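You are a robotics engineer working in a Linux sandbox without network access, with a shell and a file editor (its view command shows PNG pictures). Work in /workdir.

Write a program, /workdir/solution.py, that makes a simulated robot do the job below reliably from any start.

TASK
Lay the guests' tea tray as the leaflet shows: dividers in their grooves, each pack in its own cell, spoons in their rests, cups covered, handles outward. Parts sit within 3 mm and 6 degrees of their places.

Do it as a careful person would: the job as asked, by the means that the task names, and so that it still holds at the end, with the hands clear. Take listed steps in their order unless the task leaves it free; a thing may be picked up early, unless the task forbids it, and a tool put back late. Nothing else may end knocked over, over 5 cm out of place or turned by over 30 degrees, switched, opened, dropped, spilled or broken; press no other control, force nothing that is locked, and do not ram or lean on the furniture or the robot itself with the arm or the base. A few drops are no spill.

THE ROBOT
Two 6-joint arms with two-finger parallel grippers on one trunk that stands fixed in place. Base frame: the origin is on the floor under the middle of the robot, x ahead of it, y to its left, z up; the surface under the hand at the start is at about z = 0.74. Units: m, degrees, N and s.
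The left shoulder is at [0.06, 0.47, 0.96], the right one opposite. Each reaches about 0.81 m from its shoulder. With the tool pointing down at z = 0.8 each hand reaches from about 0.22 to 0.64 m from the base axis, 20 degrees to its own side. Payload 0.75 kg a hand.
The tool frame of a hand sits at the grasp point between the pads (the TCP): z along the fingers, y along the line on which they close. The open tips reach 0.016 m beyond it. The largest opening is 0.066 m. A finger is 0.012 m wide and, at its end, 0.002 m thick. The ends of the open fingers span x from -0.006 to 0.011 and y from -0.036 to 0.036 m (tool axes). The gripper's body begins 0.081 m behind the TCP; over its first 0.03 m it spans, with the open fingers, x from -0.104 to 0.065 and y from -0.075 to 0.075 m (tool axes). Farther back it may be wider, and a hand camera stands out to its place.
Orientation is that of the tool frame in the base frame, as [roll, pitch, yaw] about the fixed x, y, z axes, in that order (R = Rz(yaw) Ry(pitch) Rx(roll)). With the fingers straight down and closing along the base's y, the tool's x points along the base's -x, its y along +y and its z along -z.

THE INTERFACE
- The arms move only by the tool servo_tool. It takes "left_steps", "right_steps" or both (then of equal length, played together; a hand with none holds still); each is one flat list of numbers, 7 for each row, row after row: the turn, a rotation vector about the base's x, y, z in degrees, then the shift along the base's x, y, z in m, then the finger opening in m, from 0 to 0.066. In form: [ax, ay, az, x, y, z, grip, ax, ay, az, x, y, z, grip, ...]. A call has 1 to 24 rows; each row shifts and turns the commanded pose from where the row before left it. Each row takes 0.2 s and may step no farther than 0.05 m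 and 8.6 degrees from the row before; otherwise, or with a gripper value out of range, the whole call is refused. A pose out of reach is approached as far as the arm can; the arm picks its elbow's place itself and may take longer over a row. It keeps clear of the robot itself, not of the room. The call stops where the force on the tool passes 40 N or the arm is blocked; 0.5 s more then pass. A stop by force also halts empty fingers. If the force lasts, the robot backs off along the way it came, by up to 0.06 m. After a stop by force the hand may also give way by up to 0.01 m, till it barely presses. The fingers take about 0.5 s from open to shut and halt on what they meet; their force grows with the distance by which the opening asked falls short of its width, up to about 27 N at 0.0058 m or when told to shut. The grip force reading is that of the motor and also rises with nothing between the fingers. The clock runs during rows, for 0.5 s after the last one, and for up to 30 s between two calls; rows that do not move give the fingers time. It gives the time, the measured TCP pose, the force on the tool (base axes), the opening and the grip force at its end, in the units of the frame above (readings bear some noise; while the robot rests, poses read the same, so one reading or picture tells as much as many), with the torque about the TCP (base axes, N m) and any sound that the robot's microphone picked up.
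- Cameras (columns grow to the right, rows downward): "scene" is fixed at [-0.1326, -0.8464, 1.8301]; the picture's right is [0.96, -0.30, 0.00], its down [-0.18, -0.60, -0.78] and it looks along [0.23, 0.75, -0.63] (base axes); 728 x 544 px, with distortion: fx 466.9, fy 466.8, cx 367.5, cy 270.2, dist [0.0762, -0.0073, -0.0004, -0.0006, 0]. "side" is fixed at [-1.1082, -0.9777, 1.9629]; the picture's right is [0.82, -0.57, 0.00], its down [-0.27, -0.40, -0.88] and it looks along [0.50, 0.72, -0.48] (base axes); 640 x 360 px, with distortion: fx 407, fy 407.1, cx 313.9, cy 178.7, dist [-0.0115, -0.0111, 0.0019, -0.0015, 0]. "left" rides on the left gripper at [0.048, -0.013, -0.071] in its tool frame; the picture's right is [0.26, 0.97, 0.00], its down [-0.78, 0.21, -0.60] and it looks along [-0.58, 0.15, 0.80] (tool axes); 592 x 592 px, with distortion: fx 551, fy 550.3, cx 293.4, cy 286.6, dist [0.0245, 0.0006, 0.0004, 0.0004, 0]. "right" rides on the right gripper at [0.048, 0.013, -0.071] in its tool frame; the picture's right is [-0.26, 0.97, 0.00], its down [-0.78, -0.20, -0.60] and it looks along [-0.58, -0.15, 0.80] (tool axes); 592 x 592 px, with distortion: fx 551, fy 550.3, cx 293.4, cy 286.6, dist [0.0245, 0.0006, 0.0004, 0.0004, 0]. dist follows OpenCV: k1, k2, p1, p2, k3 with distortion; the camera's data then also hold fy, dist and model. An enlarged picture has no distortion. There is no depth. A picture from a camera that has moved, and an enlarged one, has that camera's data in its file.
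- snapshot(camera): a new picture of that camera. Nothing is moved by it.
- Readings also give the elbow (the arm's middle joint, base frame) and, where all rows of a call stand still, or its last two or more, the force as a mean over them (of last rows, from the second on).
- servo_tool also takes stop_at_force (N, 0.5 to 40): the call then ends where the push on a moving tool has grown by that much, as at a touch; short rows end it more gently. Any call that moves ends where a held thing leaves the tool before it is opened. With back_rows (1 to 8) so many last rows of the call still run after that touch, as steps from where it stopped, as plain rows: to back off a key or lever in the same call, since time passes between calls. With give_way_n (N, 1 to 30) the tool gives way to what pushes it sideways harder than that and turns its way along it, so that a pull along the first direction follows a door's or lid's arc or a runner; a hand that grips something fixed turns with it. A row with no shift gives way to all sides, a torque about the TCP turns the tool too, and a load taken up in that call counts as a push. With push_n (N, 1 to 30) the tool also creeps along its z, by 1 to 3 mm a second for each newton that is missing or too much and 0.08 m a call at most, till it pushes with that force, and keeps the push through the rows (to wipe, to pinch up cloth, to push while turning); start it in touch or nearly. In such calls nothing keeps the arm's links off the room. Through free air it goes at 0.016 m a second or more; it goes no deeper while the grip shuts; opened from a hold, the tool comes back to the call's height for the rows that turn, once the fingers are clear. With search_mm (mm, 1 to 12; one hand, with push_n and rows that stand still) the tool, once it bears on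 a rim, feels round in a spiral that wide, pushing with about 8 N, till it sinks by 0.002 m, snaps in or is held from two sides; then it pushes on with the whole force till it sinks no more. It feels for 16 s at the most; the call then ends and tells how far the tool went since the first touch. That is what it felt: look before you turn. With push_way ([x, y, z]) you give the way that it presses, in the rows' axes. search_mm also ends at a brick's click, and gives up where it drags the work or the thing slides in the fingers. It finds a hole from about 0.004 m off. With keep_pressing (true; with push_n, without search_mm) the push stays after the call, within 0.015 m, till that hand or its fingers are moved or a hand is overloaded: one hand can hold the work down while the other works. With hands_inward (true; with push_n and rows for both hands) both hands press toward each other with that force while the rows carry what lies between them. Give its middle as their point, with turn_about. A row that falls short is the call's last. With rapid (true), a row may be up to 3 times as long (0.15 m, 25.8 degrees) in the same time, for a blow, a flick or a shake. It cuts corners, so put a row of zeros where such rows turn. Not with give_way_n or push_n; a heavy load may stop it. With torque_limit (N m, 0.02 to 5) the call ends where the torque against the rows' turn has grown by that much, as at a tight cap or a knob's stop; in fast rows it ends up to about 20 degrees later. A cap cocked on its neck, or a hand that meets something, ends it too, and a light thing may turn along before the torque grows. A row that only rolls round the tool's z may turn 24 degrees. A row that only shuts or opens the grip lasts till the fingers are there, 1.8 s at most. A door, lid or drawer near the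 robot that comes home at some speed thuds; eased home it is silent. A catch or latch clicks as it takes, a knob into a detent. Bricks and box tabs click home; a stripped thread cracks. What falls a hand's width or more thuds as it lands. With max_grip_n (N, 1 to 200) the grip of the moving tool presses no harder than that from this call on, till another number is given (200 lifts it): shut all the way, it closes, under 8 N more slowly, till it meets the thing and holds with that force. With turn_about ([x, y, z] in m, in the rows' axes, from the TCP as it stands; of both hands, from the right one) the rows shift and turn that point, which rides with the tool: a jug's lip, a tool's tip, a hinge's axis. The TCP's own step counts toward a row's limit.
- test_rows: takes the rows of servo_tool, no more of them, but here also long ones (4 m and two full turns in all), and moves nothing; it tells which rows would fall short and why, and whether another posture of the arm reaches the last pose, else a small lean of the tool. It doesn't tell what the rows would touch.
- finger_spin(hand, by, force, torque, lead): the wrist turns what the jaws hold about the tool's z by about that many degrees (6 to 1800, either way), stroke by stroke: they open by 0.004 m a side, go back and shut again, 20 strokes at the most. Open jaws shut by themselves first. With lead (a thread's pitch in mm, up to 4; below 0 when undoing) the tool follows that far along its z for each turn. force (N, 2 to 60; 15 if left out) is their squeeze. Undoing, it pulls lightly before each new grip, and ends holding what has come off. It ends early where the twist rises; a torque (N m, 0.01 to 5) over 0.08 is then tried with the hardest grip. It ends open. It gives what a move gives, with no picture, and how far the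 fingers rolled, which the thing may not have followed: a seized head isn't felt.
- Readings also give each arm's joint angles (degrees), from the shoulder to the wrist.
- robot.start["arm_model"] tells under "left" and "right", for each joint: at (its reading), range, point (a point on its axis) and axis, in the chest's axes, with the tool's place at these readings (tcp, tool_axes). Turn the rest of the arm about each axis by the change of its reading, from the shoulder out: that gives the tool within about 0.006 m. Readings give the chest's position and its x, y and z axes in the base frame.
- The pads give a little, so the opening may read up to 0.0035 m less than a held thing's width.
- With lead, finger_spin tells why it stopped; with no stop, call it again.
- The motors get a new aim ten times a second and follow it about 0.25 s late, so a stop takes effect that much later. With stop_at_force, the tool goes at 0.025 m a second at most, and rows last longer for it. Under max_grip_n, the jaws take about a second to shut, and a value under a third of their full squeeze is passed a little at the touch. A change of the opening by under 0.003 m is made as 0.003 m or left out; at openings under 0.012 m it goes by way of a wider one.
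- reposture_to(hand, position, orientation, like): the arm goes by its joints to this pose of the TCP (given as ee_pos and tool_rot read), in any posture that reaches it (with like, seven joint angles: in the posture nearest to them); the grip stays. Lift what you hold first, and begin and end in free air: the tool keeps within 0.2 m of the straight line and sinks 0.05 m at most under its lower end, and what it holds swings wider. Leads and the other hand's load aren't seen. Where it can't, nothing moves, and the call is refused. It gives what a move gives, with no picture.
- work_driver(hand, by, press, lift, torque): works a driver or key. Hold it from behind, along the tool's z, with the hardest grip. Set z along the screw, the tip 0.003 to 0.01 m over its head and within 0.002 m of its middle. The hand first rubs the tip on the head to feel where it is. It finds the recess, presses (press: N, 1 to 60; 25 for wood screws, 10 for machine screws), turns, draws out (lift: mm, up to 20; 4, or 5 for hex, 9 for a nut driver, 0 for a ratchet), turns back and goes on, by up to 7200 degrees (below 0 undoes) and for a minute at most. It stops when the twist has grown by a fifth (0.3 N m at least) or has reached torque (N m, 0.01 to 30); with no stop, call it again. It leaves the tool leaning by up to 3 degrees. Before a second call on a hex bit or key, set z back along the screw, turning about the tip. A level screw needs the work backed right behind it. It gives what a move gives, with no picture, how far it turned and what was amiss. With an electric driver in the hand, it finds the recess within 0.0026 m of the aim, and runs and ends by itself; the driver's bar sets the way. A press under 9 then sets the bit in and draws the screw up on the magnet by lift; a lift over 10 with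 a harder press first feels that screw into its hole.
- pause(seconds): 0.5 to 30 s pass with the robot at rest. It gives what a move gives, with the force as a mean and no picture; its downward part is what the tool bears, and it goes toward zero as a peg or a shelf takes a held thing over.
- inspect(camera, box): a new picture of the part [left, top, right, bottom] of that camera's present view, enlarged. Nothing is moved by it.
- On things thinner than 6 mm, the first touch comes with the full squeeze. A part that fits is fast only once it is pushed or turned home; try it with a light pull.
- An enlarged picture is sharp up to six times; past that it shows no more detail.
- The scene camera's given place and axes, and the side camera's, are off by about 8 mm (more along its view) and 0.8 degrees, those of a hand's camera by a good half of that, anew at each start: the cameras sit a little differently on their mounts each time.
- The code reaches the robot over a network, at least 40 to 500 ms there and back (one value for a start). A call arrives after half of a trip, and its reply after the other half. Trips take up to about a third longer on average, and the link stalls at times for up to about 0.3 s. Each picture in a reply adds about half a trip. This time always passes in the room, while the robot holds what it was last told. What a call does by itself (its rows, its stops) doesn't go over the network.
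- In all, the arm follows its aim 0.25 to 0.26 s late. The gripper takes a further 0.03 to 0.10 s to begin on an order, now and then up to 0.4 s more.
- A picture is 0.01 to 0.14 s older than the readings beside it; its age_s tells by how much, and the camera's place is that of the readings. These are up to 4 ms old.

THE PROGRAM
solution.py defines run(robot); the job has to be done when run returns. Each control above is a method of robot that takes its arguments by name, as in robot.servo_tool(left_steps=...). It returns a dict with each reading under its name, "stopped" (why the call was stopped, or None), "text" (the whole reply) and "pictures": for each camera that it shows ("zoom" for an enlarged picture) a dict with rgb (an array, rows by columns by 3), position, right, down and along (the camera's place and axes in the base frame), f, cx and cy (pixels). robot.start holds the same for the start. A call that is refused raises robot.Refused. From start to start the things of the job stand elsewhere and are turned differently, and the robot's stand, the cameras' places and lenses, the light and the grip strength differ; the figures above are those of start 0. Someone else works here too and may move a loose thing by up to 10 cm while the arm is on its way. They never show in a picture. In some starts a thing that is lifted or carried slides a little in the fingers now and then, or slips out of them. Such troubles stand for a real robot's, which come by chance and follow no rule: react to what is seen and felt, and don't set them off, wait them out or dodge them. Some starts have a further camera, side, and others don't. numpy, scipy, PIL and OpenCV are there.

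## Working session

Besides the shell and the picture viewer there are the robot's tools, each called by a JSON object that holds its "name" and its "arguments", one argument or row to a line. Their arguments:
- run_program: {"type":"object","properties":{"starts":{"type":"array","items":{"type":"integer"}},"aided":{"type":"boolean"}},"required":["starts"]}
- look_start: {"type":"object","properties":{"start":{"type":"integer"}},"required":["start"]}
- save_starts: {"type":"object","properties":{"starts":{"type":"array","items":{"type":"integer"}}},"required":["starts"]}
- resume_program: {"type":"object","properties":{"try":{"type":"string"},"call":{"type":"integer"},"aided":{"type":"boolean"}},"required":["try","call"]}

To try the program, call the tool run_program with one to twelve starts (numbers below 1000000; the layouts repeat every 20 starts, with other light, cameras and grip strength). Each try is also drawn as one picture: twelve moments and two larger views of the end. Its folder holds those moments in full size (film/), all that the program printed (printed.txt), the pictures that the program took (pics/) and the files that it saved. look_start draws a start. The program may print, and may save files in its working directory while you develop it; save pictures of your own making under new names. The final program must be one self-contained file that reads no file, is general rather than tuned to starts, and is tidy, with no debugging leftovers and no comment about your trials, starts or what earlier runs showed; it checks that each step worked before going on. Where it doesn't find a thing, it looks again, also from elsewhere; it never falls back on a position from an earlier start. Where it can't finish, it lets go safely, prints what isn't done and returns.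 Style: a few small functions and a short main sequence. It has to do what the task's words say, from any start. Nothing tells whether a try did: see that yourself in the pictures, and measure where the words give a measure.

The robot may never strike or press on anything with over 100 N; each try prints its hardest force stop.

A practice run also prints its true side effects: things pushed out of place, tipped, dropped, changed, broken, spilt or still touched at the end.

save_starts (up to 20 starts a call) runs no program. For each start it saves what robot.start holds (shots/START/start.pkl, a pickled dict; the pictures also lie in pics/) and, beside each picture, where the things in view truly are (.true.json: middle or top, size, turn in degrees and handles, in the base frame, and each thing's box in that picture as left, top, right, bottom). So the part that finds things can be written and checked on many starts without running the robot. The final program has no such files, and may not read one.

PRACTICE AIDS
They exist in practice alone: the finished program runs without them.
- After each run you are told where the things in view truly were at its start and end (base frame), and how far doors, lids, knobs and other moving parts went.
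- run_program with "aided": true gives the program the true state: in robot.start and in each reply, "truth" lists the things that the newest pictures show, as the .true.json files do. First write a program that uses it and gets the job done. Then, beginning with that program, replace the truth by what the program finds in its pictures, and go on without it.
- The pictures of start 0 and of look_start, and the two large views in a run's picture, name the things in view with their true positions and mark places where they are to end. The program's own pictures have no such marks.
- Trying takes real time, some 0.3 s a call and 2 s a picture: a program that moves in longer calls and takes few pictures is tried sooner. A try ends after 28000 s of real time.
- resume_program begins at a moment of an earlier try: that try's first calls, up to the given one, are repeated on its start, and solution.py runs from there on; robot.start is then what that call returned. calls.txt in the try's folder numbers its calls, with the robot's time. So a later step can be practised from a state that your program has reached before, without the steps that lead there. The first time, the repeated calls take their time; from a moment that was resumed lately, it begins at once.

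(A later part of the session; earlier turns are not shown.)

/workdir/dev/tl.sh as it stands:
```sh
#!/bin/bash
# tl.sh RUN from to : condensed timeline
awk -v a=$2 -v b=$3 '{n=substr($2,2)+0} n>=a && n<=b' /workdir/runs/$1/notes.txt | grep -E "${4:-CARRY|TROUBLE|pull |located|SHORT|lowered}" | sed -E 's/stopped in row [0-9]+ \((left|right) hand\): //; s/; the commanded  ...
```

```bash
cd /workdir && python dev/sum.py 035; for s in 61 62 56 78; do echo == $s; dev/tl.sh 035_start$s 0 2000 'STAGE|DRAG|dragged|pressed|TROUBLE|located|CARRY (milk|cup)' 150 | awk 'NR>15 || !/located/'; done | cut -c1-150
```

```text
035_start56 1386s 850c carries 18 slips 0 trouble 0 reviews 12 short 0  breakfast:[-1.9 -2.3  0. ] y0 t0 bottle:unseen worst 2.3 | cpu 208 s, 285 MB;
035_start61 1712s 979c carries 22 slips 0 trouble 2 reviews 15 short 0  bottle:unseen worst 2.1 | cpu 224 s, 288 MB;
035_start62 1875s 1001c carries 22 slips 0 trouble 1 reviews 15 short 0  bottle:unseen tea cup:[1.  2.6 0. ] y-7 t0 tea cup:[-0.4  1.2  0. ] y6 t0 worst 1.6 | cpu 223 s, 281 MB;
035_start78 1819s 1057c carries 22 slips 1 trouble 3 reviews 19 short 0  bottle:unseen tea cup:[ 2.7 -6.1  0. ] y38 t0 worst 2.5 | cpu 333 s, 378 MB;
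== 61
#41 located milk 0.60 [279.44 389.01 754.72] 80.50
#41 STAGE milk 14 16.23 180.00
#56 STAGED milk True
#68 located milk 0.58 [418.41 230.65 787.14] 179.35
#68 STAGE divider 4 22.86 90.00
#88 STAGED divider True
#88 DRAG divider left [ 0. 50. 0.] [347. 286. 749.85] 15.00
#94 pressed mm[-0.4 0.2 -1.0] deg[-0.1 0.0 -0.1] [-0.7 0.2 15.3]
#95 dragged mm[-5.3 -3.3 -2.9] deg[0.1 -0.9 0.5] [ 2.3 -4.9 5.4]
#109 located divider 0.57 [353.9 376.58 749.74] 89.63
#128 STAGED spoon True
#128 DRAG spoon right [-25. -43.3 0. ] [ 512. -488. 741.] 0.00
#133 pressed mm[-0.9 0.3 1.1] deg[0.0 -0.1 0.1] [ 0.2 0.3 10.5]
#134 dragged mm[-3.3 1.8 0.4] deg[-0.2 -0.8 -0.1] [ 5.4 0.3 -0.6]
#148 located spoon 0.58 [ 489.06 -530.87 741.06] 0.70
#156 STAGED cover True
#156 DRAG cover right [ 25. -43.3 0. ] [ 340.8 -305.32 749.04] 0.00
#161 pressed mm[-1.3 -1.1 1.8] deg[-0.0 0.0 0.1] [-1. -1.5 11.2]
#162 dragged mm[-5.3 3.6 1.6] deg[-0.1 -0.3 -0.5] [-4.6 0.9 7.3]
#176 located cover 0.63 [ 366.07 -343.38 749.29] 0.14
#176 STAGE cup 14 20.58 0.00
#190 STAGE cup 14 15.67 90.00
#208 STAGE cup 14 6.81 180.00
#226 STAGED cup True
#238 located cup 0.43 [ 399.05 -490.97 807.3 ] 179.96
#389 TROUBLE ('sugar',) it does not stand where it was put
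#484 TROUBLE ('breakfast tea',) it is not where it was
#496 located breakfast tea 0.68 [556.25 542.08 748.72] 0.86
#606 CARRY milk left 23.75 [0.4 0.2] 178.76 [0.51 0.43] 80.00 lean [51.83 48. ] 32.50 
#624 CARRY milk left 1.42 [0.41 0.62] 0.64 [0.36 0.06] 0.00 lean [0.64 0. ] 34.50 
#650 CARRY milk left 6.55 [0.51 0.43] 80.00 [0.3 0.06] 0.00 lean [40. 40.] 34.50 
#802 CARRY cup right 3.82 [ 0.6 -0.17] 0.04 [0.34 0.17] 0.00 lean [31.96 32. ] 60 
#835 CARRY cup right 18.27 [ 0.4 -0.49] 179.96 [ 0.46 -0.52] 90.00 lean [36. 54.9] 60 
#851 CARRY cup right 9.44 [ 0.46 -0.52] 90.00 [ 0.46 -0.49] 0.00 lean [43.37 48. ] 60 
#866 CARRY cup right 0.60 [ 0.46 -0.49] 0.00 [ 0.34 -0.04] 0.00 lean [0. 0.] 60 
== 62
#42 located milk 0.47 [325.15 596.76 753.57] 83.17
#42 STAGE milk 0 None None
#42 STAGED milk False
#55 located milk 0.53 [325.01 596.71 754.8 ] 79.05
#55 STAGE divider 8 21.88 90.00
#73 STAGED divider True
#73 DRAG divider left [12.5 21.65 0. ] [341. 367. 749.85] 0.00
#78 pressed mm[-1.0 0.1 1.3] deg[0.1 -0.2 0.2] [-0.8 0.1 15.6]
#79 dragged mm[-0.1 -6.1 0.8] deg[0.2 0.1 0.6] [-4.3 -2.7 6.8]
#93 located divider 0.55 [399.07 379.06 749.88] 90.55
#113 STAGED spoon True
#113 DRAG spoon right [25. 43.3 0. ] [ 464. -446. 741.] 0.00
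#118 pressed mm[-1.4 -1.0 0.8] deg[0.0 -0.4 0.3] [-1.5 -0.8 10.7]
#119 dragged mm[-2.7 -3.6 0.9] deg[0.1 -0.1 0.4] [-5.7 -2.4 6.9]
#133 located spoon 0.56 [ 495. -406.7 740.1] 1.75
#142 STAGED cover True
#142 DRAG cover right [ 43.3 -25. 0. ] [ 334.05 -269.98 749.36] 0.00
#147 pressed mm[-0.7 -0.9 1.5] deg[0.1 -0.2 -0.1] [-1.4 0.1 14.4]
#148 dragged mm[-1.8 1.7 1.6] deg[-0.2 0.0 -0.1] [-4.2 0.4 4.5]
#163 located cover 0.55 [ 377.03 -293.89 749.79] 0.18
#163 STAGE cup 12 21.80 0.00
#176 STAGE trouble it does not stand where it was put
#188 located cup 0.54 [ 464.07 -442.34 740.76] 0.18
#188 STAGE cup 12 15.64 90.00
#202 STAGE cup 12 5.85 180.00
#219 STAGED cup True
#231 located cup 0.47 [ 349.14 -395.55 807.61] 179.67
#560 CARRY milk left 1.67 [0.31 0.4 ] 0.12 [0.41 0.12] 0.00 lean [0.12 0. ] 34.50 
#582 CARRY milk left 5.55 [0.33 0.6 ] 79.05 [0.35 0.13] 0.00 lean [31.38 48. ] 34.50 
#743 CARRY cup right 6.25 [ 0.57 -0.1 ] 0.08 [0.38 0.02] 0.00 lean [15.94 16. ] 60 
#773 CARRY cup left 0.95 [0.38 0.02] 0.00 [0.39 0.23] 0.00 lean [8. 8.] 60 
#806 CARRY cup right 19.25 [ 0.35 -0.4 ] 179.67 [ 0.47 -0.24] 90.00 lean [44.14 46.08] 60 
#825 TROUBLE ('cup',) it does not stand where it was put
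#837 located cup 0.48 [ 438.47 -218.02 778.25] 90.03
#837 CARRY cup right 10.05 [ 0.44 -0.22] 90.03 [ 0.46 -0.45] 0.00 lean [42.32 48. ] 60 
#853 CARRY cup right 0.87 [ 0.46 -0.45] 0.00 [0.38 0.02] 0.00 lean [8. 8.] 60 
== 56
#41 located milk 0.63 [290.8 315.47 753.72] 80.54
#41 STAGE milk 14 17.90 80.00
#55 STAGE milk 14 13.10 180.00
#76 STAGED milk True
#76 DRAG milk left [-25. 43.3 0. ] [461. 40. 787.3] 15.00
#84 pressed mm[-0.7 0.1 0.7] deg[-0.1 -0.2 -0.1] [0.3 1. 3.4]
#85 dragged mm[1.6 -0.8 4.3] deg[-0.0 0.2 0.3] [ 4.8 -5.5 -1.9]
#101 located milk 0.57 [450.79 54.53 787.34] 179.27
#101 STAGE divider 12 7.56 90.00
#119 STAGED divider True
#119 DRAG divider left [25. 0. 0.] [314. 310. 749.85] 0.00
#127 pressed mm[0.1 1.2 1.1] deg[-0.3 0.1 -0.0] [-0.8 0. 13.1]
#128 dragged mm[1.6 -4.8 1.2] deg[0.4 0.4 0.5] [-6.5 1.5 10.2]
#142 located divider 0.59 [335.17 307.92 749.41] 89.46
#161 STAGED spoon True
#161 DRAG spoon right [-43.3 -25. 0. ] [ 578. -440. 741.] 0.00
#169 pressed mm[-0.4 -0.1 0.6] deg[-0.1 -0.0 0.2] [-5.6 -1.6 7.8]
#170 dragged mm[-3.8 1.2 0.2] deg[-0.1 -0.7 0.0] [6.1 0.1 1.1]
#184 located spoon 0.54 [ 540.36 -465.29 741.65] 1.08
#192 STAGED cover True
#192 DRAG cover right [ 43.3 -25. 0. ] [ 317.83 -295.93 748.9 ] 0.00
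#197 pressed mm[-1.0 -0.1 1.3] deg[-0.1 -0.1 0.2] [-2. -0.4 16.8]
#198 dragged mm[-3.1 4.8 1.4] deg[-0.2 -0.3 -0.5] [-5.9 0.8 11.8]
#212 located cover 0.41 [ 359.87 -315.78 749.18] 0.48
#550 CARRY milk left 40.21 [0.37 0.03] 179.46 [0.35 0.32] 80.00 lean [44.5 57.6] 32.50 
#569 CARRY milk left 1.60 [0.33 0.46] 0.44 [0.35 0.05] 0.00 lean [0.44 0. ] 34.50 
#591 CARRY milk left 6.09 [0.35 0.32] 80.00 [0.29 0.05] 0.00 lean [32. 48.] 34.50 
#699 CARRY cup right 6.35 [ 0.56 -0.35] 0.13 [ 0.33 -0.05] 0.00 lean [0.13 0. ] 60 
#724 CARRY cup left 1.07 [ 0.33 -0.05] 0.00 [0.32 0.16] 0.00 lean [8. 8.] 60 
#749 CARRY cup right 0.77 [ 0.57 -0.19] 0.22 [ 0.33 -0.05] 0.00 lean [7.92 8. ] 60 
== 78
#141 located milk 0.56 [296.68 246.66 752.87] 79.24
#141 STAGE milk 14 14.79 180.00
#156 STAGED milk True
#168 located milk 0.59 [467.57 147.36 787.14] 178.54
#168 STAGE divider 12 7.26 90.00
#183 STAGED divider True
#183 DRAG divider left [ 25. -43.3 0. ] [344. 397. 749.85] 0.00
#191 pressed mm[-0.9 0.1 0.8] deg[-0.0 -0.0 -0.1] [-1.5 0.5 20. ]
#192 dragged mm[-1.4 4.4 0.9] deg[-0.1 0.1 -0.6] [-4.9 4.8 12.3]
#206 located divider 0.54 [365.67 358.1 749.53] 89.54
#223 STAGED spoon True
#223 DRAG spoon right [-25. -43.3 0. ] [476. -62. 761.] 0.00
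#231 pressed mm[-0.7 0.1 0.2] deg[0.1 -0.2 0.1] [0.3 0.2 5.5]
#232 dragged mm[-2.7 -1.0 0.8] deg[0.2 -0.4 -0.2] [ 6.5 5.5 -0.2]
#246 located spoon 0.54 [ 456.63 -101.34 761.13] 3.58
#254 STAGE cover 12 0.93 0.00
#270 STAGED cover True
#270 DRAG cover right [-43.3 -25. 0. ] [ 578. -482. 740.] 0.00
#275 pressed mm[-0.7 -0.3 0.2] deg[0.1 -0.2 0.2] [0.2 0.7 5.9]
#276 dragged mm[-3.7 0.6 0.1] deg[-0.1 -0.4 -0.4] [ 7.1 -1.4 0.2]
#290 located cover 0.42 [ 537.67 -504.72 741.07] 0.92
#290 STAGE cup 14 22.17 0.00
#308 STAGE cup 11 31.86 90.00
#323 STAGE cup 0 None None
#323 STAGED cup False
#347 located cup 0.41 [ 326.35 -514.29 770.19] 89.73
#408 TROUBLE ('divider',) it is not where it was
#420 located divider 0.52 [491.87 325.4 746.94] 0.88
#713 located spoon 0.58 [406.68 -92.31 762.18] 3.29
#721 CARRY milk left 20.37 [0.42 0.15] 179.46 [0.31 0.14] 80.00 lean [52.45 48. ] 34.50 
#738 CARRY milk right 6.48 [0.31 0.14] 80.00 [0.4 0.01] 0.00 lean [40. 40.] 34.50 
#747 TROUBLE in put the held thing left the tool 0.00 [363.83 35.29 834.09]
#749 TROUBLE ('milk',) the held thing left the tool
#764 located milk 0.61 [362.25 37.11 775.02] 83.66
#764 CARRY milk right 7.32 [0.36 0.04] 83.66 [0.4 0.01] 0.00 lean [36.2 48. ] 34.50 
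#788 CARRY milk left 1.66 [0.33 0.4 ] 0.83 [0.34 0.01] 0.00 lean [0.83 0. ] 34.50 
#910 CARRY cup right 5.48 [ 0.33 -0.51] 89.73 [0.36 0.12] 0.00 lean [51.89 40. ] 60 
#941 CARRY cup right 0.68 [ 0.61 -0.36] 0.09 [ 0.38 -0.09] 0.00 lean [7.93 8. ] 60 
#948 TROUBLE ('cup',) it is not where it was
#960 located cup 0.47 [ 605.32 -359.06 747.4 ] 0.08
#960 CARRY cup right 0.98 [ 0.61 -0.36] 0.08 [ 0.38 -0.09] 0.00 lean [0.08 0. ] 60 
```

```bash
cd /workdir && dev/tl.sh 035_start78 905 1060 'cup|held|watched|lowered|gripped|REVIEW|CARRY' 150; echo; dev/tl.sh 035_start62 740 1060 'cup|held|watched|lowered|gripped|REVIEW|CARRY' 150; cat dev/t1.py
```

```text
#910 CARRY cup right 5.48 [ 0.33 -0.51] 89.73 [0.36 0.12] 0.00 lean [51.89 40. ] 60 
#913 confirm cup 0.54 95 mm[-0.5 0.1 0.7] deg[0.2 0.6 -0.0]
#915 confirm cup 0.58 100 mm[0.1 -0.9 1.1] deg[-0.1 -0.1 -0.1]
#918 gripped 59.40 mm[-0.7 -0.5 0.9] deg[0.3 -0.1 -0.0]
#921 held 0.64 1 mm[-0.0 0.1 1.0] deg[0.2 -0.2 0.0]
#926 watched 0.67 1 mm[-0.7 0.0 -0.5] deg[-0.1 -0.1 0.7]
#938 lowered to 0.49 try 1 mm[1.0 -0.9 0.5] deg[-0.0 -0.2 0.2]
#941 confirm cup 0.66 81 mm[1.1 -0.2 0.3] deg[0.2 0.2 -0.0]
#941 off cup [0. 0. 0.] 0.00
#941 CARRY cup right 0.68 [ 0.61 -0.36] 0.09 [ 0.38 -0.09] 0.00 lean [7.93 8. ] 60 
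#945 confirm cup 0.66 71 mm[-0.2 -0.3 0.2] deg[0.2 -0.1 0.0]
#947 confirm cup 0.25 98 mm[-0.6 -0.4 0.1] deg[0.4 0.1 -0.1]
#948 TROUBLE ('cup',) it is not where it was
#948 REVIEW [ 0.61 -0.36]
#960 fallen cup 0.46 [ 605. -359. 747.] 0 0.47 [ 605. -359. 747.] 0 0.47 [ 605. -359. 747.] 0
#960 located cup 0.47 [ 605.32 -359.06 747.4 ] 0.08
#960 CARRY cup right 0.98 [ 0.61 -0.36] 0.08 [ 0.38 -0.09] 0.00 lean [0.08 0. ] 60 
#962 confirm cup 0.66 60 mm[0.8 -0.2 -0.3] deg[0.1 0.1 -0.0]
#964 confirm cup 0.70 90 mm[-0.0 0.4 1.3] deg[0.1 -0.4 0.0]
#966 gripped 59.10 mm[-0.1 0.4 -1.0] deg[-0.3 0.1 -0.2]
#968 held 0.56 1 mm[0.7 -1.0 -0.9] deg[-0.3 -0.1 0.4]
#973 watched 0.70 1 mm[-0.2 -1.2 0.2] deg[-0.1 0.1 -0.1]
#983 lowered to 0.15 try 1 mm[-0.1 -1.1 0.1] deg[-0.2 -0.1 -0.1]
#986 confirm cup 0.68 65 mm[-0.4 -0.4 0.5] deg[-0.1 0.3 -0.0]
#986 off cup [0. 0. 0.] 0.00
#986 REVIEW [0.41 0.02]
#996 confirm cup 0.64 204 mm[0.7 -0.6 1.0] deg[-0.1 0.1 -0.0]
#996 confirm cup 0.58 509 mm[0.5 -1.3 0.7] deg[-0.3 -0.2 0.4]
#996 off cup [ 0.51 -1.32 0.7 ] 0.52
#996 off cup [ 0.67 -0.56 0.97] 0.21
#996 CARRY cover right 2.16 [ 0.54 -0.51] 1.32 [0.36 0.12] 0.00 lean [22.78 24. ] 16 
#1002 gripped 16.20 mm[1.1 2.4 0.3] deg[-0.2 0.1 0.2]
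#1005 held 0.64 1 mm[1.9 0.3 -0.3] deg[0.0 0.2 -0.0]
#1010 watched 0.67 1 mm[0.3 -0.0 0.3] deg[0.2 -0.0 0.3]
#1017 lowered to 0.49 try 1 mm[1.5 -0.7 0.5] deg[-0.0 -0.2 0.2]
#1020 CARRY cover right 0.44 [ 0.48 -0.37] 0.29 [ 0.38 -0.09] 0.00 lean [0.29 0. ] 16 
#1029 gripped 15.90 mm[0.4 -0.2 -0.9] deg[0.2 0.0 0.1]
#1031 held 0.56 1 mm[0.3 -0.0 -0.1] deg[-0.3 0.0 0.0]
#1036 watched 0.53 1 mm[1.8 1.8 2.2] deg[0.4 -0.2 -0.0]
#1040 lowered to 2.66 try 1 mm[1.4 0.2 2.7] deg[0.1 -0.5 -0.3]
#1043 REVIEW [0.41 0.02]
#1053 off cup [ 0.51 -1.32 0.7 ] 0.52
#1053 off cup [ 0.67 -0.56 0.97] 0.21

#743 CARRY cup right 6.25 [ 0.57 -0.1 ] 0.08 [0.38 0.02] 0.00 lean [15.94 16. ] 60 
#747 confirm cup 0.63 71 mm[-0.4 -0.8 -0.2] deg[0.1 -0.1 -0.6]
#751 confirm cup 0.61 108 mm[0.2 -0.8 -0.0] deg[-0.3 -0.0 -0.3]
#757 gripped 59.40 mm[0.1 -0.5 -0.3] deg[0.2 0.1 -0.5]
#759 held 0.68 1 mm[-0.3 1.1 1.6] deg[0.4 -0.2 0.0]
#764 watched 0.72 1 mm[0.1 1.1 -0.4] deg[0.2 0.1 -0.1]
#770 lowered to 2.57 try 1 mm[-1.9 3.0 2.6] deg[0.5 0.4 -0.0]
#773 confirm cup 0.68 74 mm[0.4 -1.2 0.5] deg[0.6 -0.1 0.4]
#773 CARRY cup left 0.95 [0.38 0.02] 0.00 [0.39 0.23] 0.00 lean [8. 8.] 60 
#777 confirm cup 0.68 72 mm[0.5 -1.3 0.6] deg[0.2 0.2 1.1]
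#781 confirm cup 0.63 81 mm[-0.1 -0.3 0.5] deg[-0.2 -0.1 0.2]
#786 gripped 59.20 mm[0.5 -0.0 0.3] deg[0.0 0.2 0.3]
#789 held 0.42 15 mm[1.5 0.6 -5.9] deg[-0.5 0.1 0.2]
#794 watched 0.73 1 mm[-2.7 1.4 5.1] deg[-0.1 -0.2 -0.2]
#803 lowered to -0.20 try 1 mm[-0.3 -1.3 -0.2] deg[-0.1 0.1 -0.3]
#806 confirm cup 0.57 67 mm[-0.5 -0.4 0.2] deg[0.2 -0.2 0.6]
#806 off cup [0. 0. 0.] 0.00
#806 CARRY cup right 19.25 [ 0.35 -0.4 ] 179.67 [ 0.47 -0.24] 90.00 lean [44.14 46.08] 60 
#810 confirm cup 0.54 99 mm[-0.6 -0.5 0.6] deg[-0.0 0.1 -1.0]
#812 confirm cup 0.62 76 mm[0.3 0.1 0.3] deg[-0.0 0.1 -0.0]
#816 gripped 59.20 mm[0.4 0.2 -0.2] deg[-0.2 0.1 0.2]
#819 held 0.15 15 mm[-9.7 17.5 -1.7] deg[15.6 9.3 0.0]
#825 confirm cup 0.03 100 mm[-0.1 -0.1 -0.2] deg[-0.1 0.1 0.0]
#825 TROUBLE ('cup',) it does not stand where it was put
#825 REVIEW [ 0.47 -0.24]
#837 fallen cup 0.48 [ 438. -218. 778.] 90 0.15 [ 426. -170. 765.] 102 0.11 [ 433. -174. 764.] 102
#837 located cup 0.48 [ 438.47 -218.02 778.25] 90.03
#837 CARRY cup right 10.05 [ 0.44 -0.22] 90.03 [ 0.46 -0.45] 0.00 lean [42.32 48. ] 60 
#839 confirm cup 0.53 103 mm[-0.1 -0.2 1.5] deg[-0.5 -0.2 -0.2]
#843 confirm cup 0.44 105 mm[0.1 -0.2 0.2] deg[-0.3 -0.2 -0.3]
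#845 gripped 59.40 mm[0.9 1.3 -0.5] deg[-0.1 0.1 -0.3]
#848 held 0.48 15 mm[0.2 1.0 -0.2] deg[0.9 0.4 -0.0]
#853 confirm cup 0.56 106 mm[-0.1 0.1 -0.1] deg[0.0 -0.1 -0.1]
#853 CARRY cup right 0.87 [ 0.46 -0.45] 0.00 [0.38 0.02] 0.00 lean [8. 8.] 60 
#856 confirm cup 0.62 59 mm[-0.6 -0.2 0.9] deg[0.2 -0.1 -0.4]
#859 confirm cup 0.55 69 mm[-0.1 -0.3 -0.2] deg[-0.2 -0.2 -0.0]
#861 gripped 58.00 mm[-0.8 0.3 -0.7] deg[-0.1 -0.1 -0.1]
#863 held 0.69 1 mm[0.4 -0.7 0.1] deg[-0.0 0.0 -0.2]
#868 watched 0.66 1 mm[-0.1 1.1 -0.7] deg[0.1 0.2 0.5]
#880 lowered to 0.16 try 1 mm[-0.4 -0.2 0.2] deg[-0.2 -0.0 0.2]
#883 confirm cup 0.72 57 mm[-0.8 -0.5 0.4] deg[0.3 0.2 -0.2]
#883 off cup [0. 0. 0.] 0.00
#883 REVIEW [0.42 0.12]
#893 confirm cup 0.68 430 mm[-0.6 -0.8 0.2] deg[0.1 -0.0 0.9]
#893 confirm cup 0.70 415 mm[-0.2 -0.2 0.5] deg[-0.1 -0.2 -0.0]
#893 off cup [-0.18 -0.25 0.5 ] 0.23
#893 off cup [-0.56 -0.84 0.23] 0.94
#893 CARRY cover right 5.26 [ 0.51 -0.26] 0.50 [0.38 0.02] 0.00 lean [7.5 8. ] 16 
#902 gripped 16.20 mm[0.5 -0.0 0.0] deg[-0.2 0.1 -0.0]
#904 held 0.55 1 mm[-0.9 0.2 -0.3] deg[-0.1 0.0 0.0]
#909 watched 0.57 1 mm[1.3 -0.5 -0.1] deg[0.2 0.3 0.1]
#921 lowered to 1.00 try 1 mm[-1.2 0.2 1.0] deg[0.3 1.1 0.2]
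#924 CARRY cover left 0.56 [0.38 0.02] 0.00 [0.39 0.23] 0.00 lean [0. 0.] 16 
#937 gripped 16.00 mm[-0.1 0.1 -2.0] deg[-0.1 -0.2 -0.2]
#939 held 0.58 1 mm[-0.4 -0.1 -0.2] deg[0.0 -0.0 0.0]
#944 watched 0.58 1 mm[0.5 0.4 -0.4] deg[0.1 0.4 -0.1]
#953 lowered to 0.57 try 1 mm[0.7 0.2 0.6] deg[-0.1 -0.2 0.2]
#956 CARRY cover right 0.83 [ 0.38 -0.29] 0.53 [0.38 0.02] 0.00 lean [7.72 8. ] 16 
#965 gripped 16.00 mm[1.5 0.3 -0.4] deg[0.0 0.2 0.0]
#967 held 0.53 1 mm[-0.7 0.5 -1.8] deg[-0.0 0.2 0.0]
#972 watched 0.56 1 mm[1.4 -1.1 1.3] deg[-0.0 0.2 0.2]
#984 lowered to 0.90 try 1 mm[0.9 0.6 0.9] deg[0.2 -0.1 0.0]
#987 REVIEW [0.42 0.12]
#997 off cup [-0.18 -0.25 0.5 ] 0.23
#997 off cup [-0.56 -0.84 0.23] 0.94
"""truth in the tray frame at snapshots: t1.py run name first last"""
import sys; sys.path.insert(0,'dev')
from off import *
run,name,a,b=sys.argv[1],sys.argv[2],int(sys.argv[3]),int(sys.argv[4])
C=[c for c in calls(run) if c[0]!='keep']
tray=None
for i,(n,k,r) in enumerate(C[:b]):
    for t in r.get('truth',[]):
        if t['name']=='tea tray': tray=shift(*t['centre'][:2],TABLE)@turn('z',t['yaw'])
    if i>=a and n=='snapshot':
        print(i,k['camera'],[((moved(inv(tray),np.array([t['centre']]))[0]*1e3).round(1).tolist(),round((t.get('yaw',0)-heading(tray)+180)%360-180,1),{x:t[x] for x in t if x in('tilt','tilted','lying')}) for t in r.get('truth',[]) if t['name']==name])
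        last=[t for t in r.get('truth',[]) if t['name']==name]
print(last[:1])
```

```bash
cd /workdir && python dev/t1.py runs/035_start62 'tea cup' 740 1001 | cut -c1-140 | awk '{k=$0; sub(/^[0-9]+ [a-z]+ /,"",k); if (k!=p) print; p=k}'; echo; python dev/t1.py runs/035_start78 'tea cup' 295 1057 | cut -c1-170 | awk '{k=$0; sub(/^[0-9]+ [a-z]+ /,"",k); if (k!=p && k!="[]") print; p=k}' | awk '$1<350 || $1>905'; dev/tl.sh 035_start78 323 350 'cup|REVIEW' 150
```

```text
741 left [([227.6, 163.5, 41.0], np.float64(5.0), {'tilt': 0}), ([509.5, -40.8, 33.0], np.float64(-179.0), {'tilt': 180})]
759 right [([118.5, -34.8, 71.0], np.float64(31.0), {'tilt': 0}), ([509.5, -40.8, 33.0], np.float64(-179.0), {'tilt': 180})]
773 right [([118.5, -34.8, 43.0], np.float64(31.0), {'tilt': 0}), ([509.5, -40.8, 33.0], np.float64(-179.0), {'tilt': 180})]
789 left [([-117.8, -42.4, 72.0], np.float64(173.0), {'tilt': 1}), ([509.5, -40.8, 33.0], np.float64(-179.0), {'tilt': 180})]
806 left [([-118.2, -37.4, 43.0], np.float64(173.0), {'tilt': 0}), ([509.5, -40.8, 33.0], np.float64(-179.0), {'tilt': 180})]
819 right [([-118.2, -37.4, 43.0], np.float64(173.0), {'tilt': 0}), ([337.2, 1.4, 49.0], np.float64(-21.0), {'tilt': 90})]
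825 right [([-118.2, -37.4, 43.0], np.float64(173.0), {'tilt': 0}), ([335.1, 2.2, 32.0], np.float64(-22.0), {'tilt': 90})]
848 right [([-118.2, -37.4, 43.0], np.float64(173.0), {'tilt': 0}), ([567.9, 60.7, 52.0], np.float64(-80.0), {'tilt': 1})]
853 right [([-118.2, -37.4, 43.0], np.float64(173.0), {'tilt': 0}), ([565.9, 60.5, 33.0], np.float64(-81.0), {'tilt': 0})]
863 right [([-118.2, -37.4, 43.0], np.float64(173.0), {'tilt': 0}), ([119.9, -39.7, 71.0], np.float64(6.0), {'tilt': 0})]
883 right [([-118.2, -37.4, 43.0], np.float64(173.0), {'tilt': 0}), ([118.8, -38.8, 43.0], np.float64(6.0), {'tilt': 0})]
[{'name': 'tea cup', 'centre': [0.399, 0.237, 0.783], 'size': [0.083, 0.06, 0.066], 'yaw': 78.0, 'tilt': 0, 'foot_top_z': [0.75, 0.816]}]

303 right [([393.5, -77.6, 62.0], np.float64(-153.0), {'tilt': 0}), ([385.4, 106.4, 41.0], np.float64(-76.0), {'tilt': 0})]
308 right [([392.4, -79.6, 41.0], np.float64(-153.0), {'tilt': 0}), ([385.4, 106.4, 41.0], np.float64(-76.0), {'tilt': 0})]
318 right [([488.1, -159.4, 42.0], np.float64(-124.0), {'tilt': 89}), ([385.4, 106.4, 41.0], np.float64(-76.0), {'tilt': 0})]
323 right [([487.1, -159.4, 24.0], np.float64(-124.0), {'tilt': 90}), ([385.4, 106.4, 41.0], np.float64(-76.0), {'tilt': 0})]
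921 right [([-113.9, -50.4, 67.0], np.float64(-140.0), {'tilt': 1}), ([395.0, 141.5, 41.0], np.float64(-78.0), {'tilt': 0})]
941 right [([-117.4, -46.0, 43.0], np.float64(-141.0), {'tilt': 0}), ([395.0, 141.5, 41.0], np.float64(-78.0), {'tilt': 0})]
968 right [([-117.4, -46.0, 43.0], np.float64(-141.0), {'tilt': 0}), ([121.2, -42.9, 69.0], np.float64(1.0), {'tilt': 1})]
986 right [([-117.4, -46.0, 43.0], np.float64(-141.0), {'tilt': 0}), ([120.3, -41.8, 43.0], np.float64(0.0), {'tilt': 0})]
1020 right [([-116.5, -46.1, 43.0], np.float64(-142.0), {'tilt': 0}), ([120.3, -41.8, 43.0], np.float64(0.0), {'tilt': 0})]
[{'name': 'tea cup', 'centre': [0.35, 0.132, 0.783], 'size': [0.083, 0.06, 0.066], 'yaw': 134.0, 'tilt': 0, 'foot_top_z': [0.75, 0.816]}]
#323 confirm cup 0.54 104 mm[-0.3 0.2 0.9] deg[0.2 0.2 -0.9]
#323 STAGE cup 0 None None
#323 STAGED cup False
#323 REVIEW [ 0.33 -0.51]
#335 fallen cup 0.37 [ 327. -514. 769.] 89 0.15 [ 309. -466. 755.] 104 0.12 [ 374. -481. 734.] 73
#335 REVIEW [ 0.37 -0.39]
#347 fallen cup 0.41 [ 326. -514. 770.] 90 0.13 [ 374. -495. 742.] 85 0.11 [ 361. -506. 742.] 74
#347 located cup 0.41 [ 326.35 -514.29 770.19] 89.73
```

```bash
cd /workdir && wc -l src/* && cat build.sh final.sh
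```

```text
  132 src/a_geom.py
  142 src/b_shape.py
  157 src/c_view.py
  186 src/d_arm.py
   56 src/e_look.py
  120 src/f_calibrate.py
  208 src/g_find.py
  316 src/h_plan.py
  260 src/i_world.py
  331 src/j_job.py
 1908 total
#!/bin/bash
# build.sh [extra files...] : src + extras -> solution.py
cd /workdir && cat src/[a-z]_*.py "$@" > solution.py && python -m py_compile solution.py
#!/bin/bash
# final.sh : src without the #D lines -> solution.py
cd /workdir && cat src/[a-z]_*.py | grep -v '#D$' > solution.py && python -m py_compile solution.py
```

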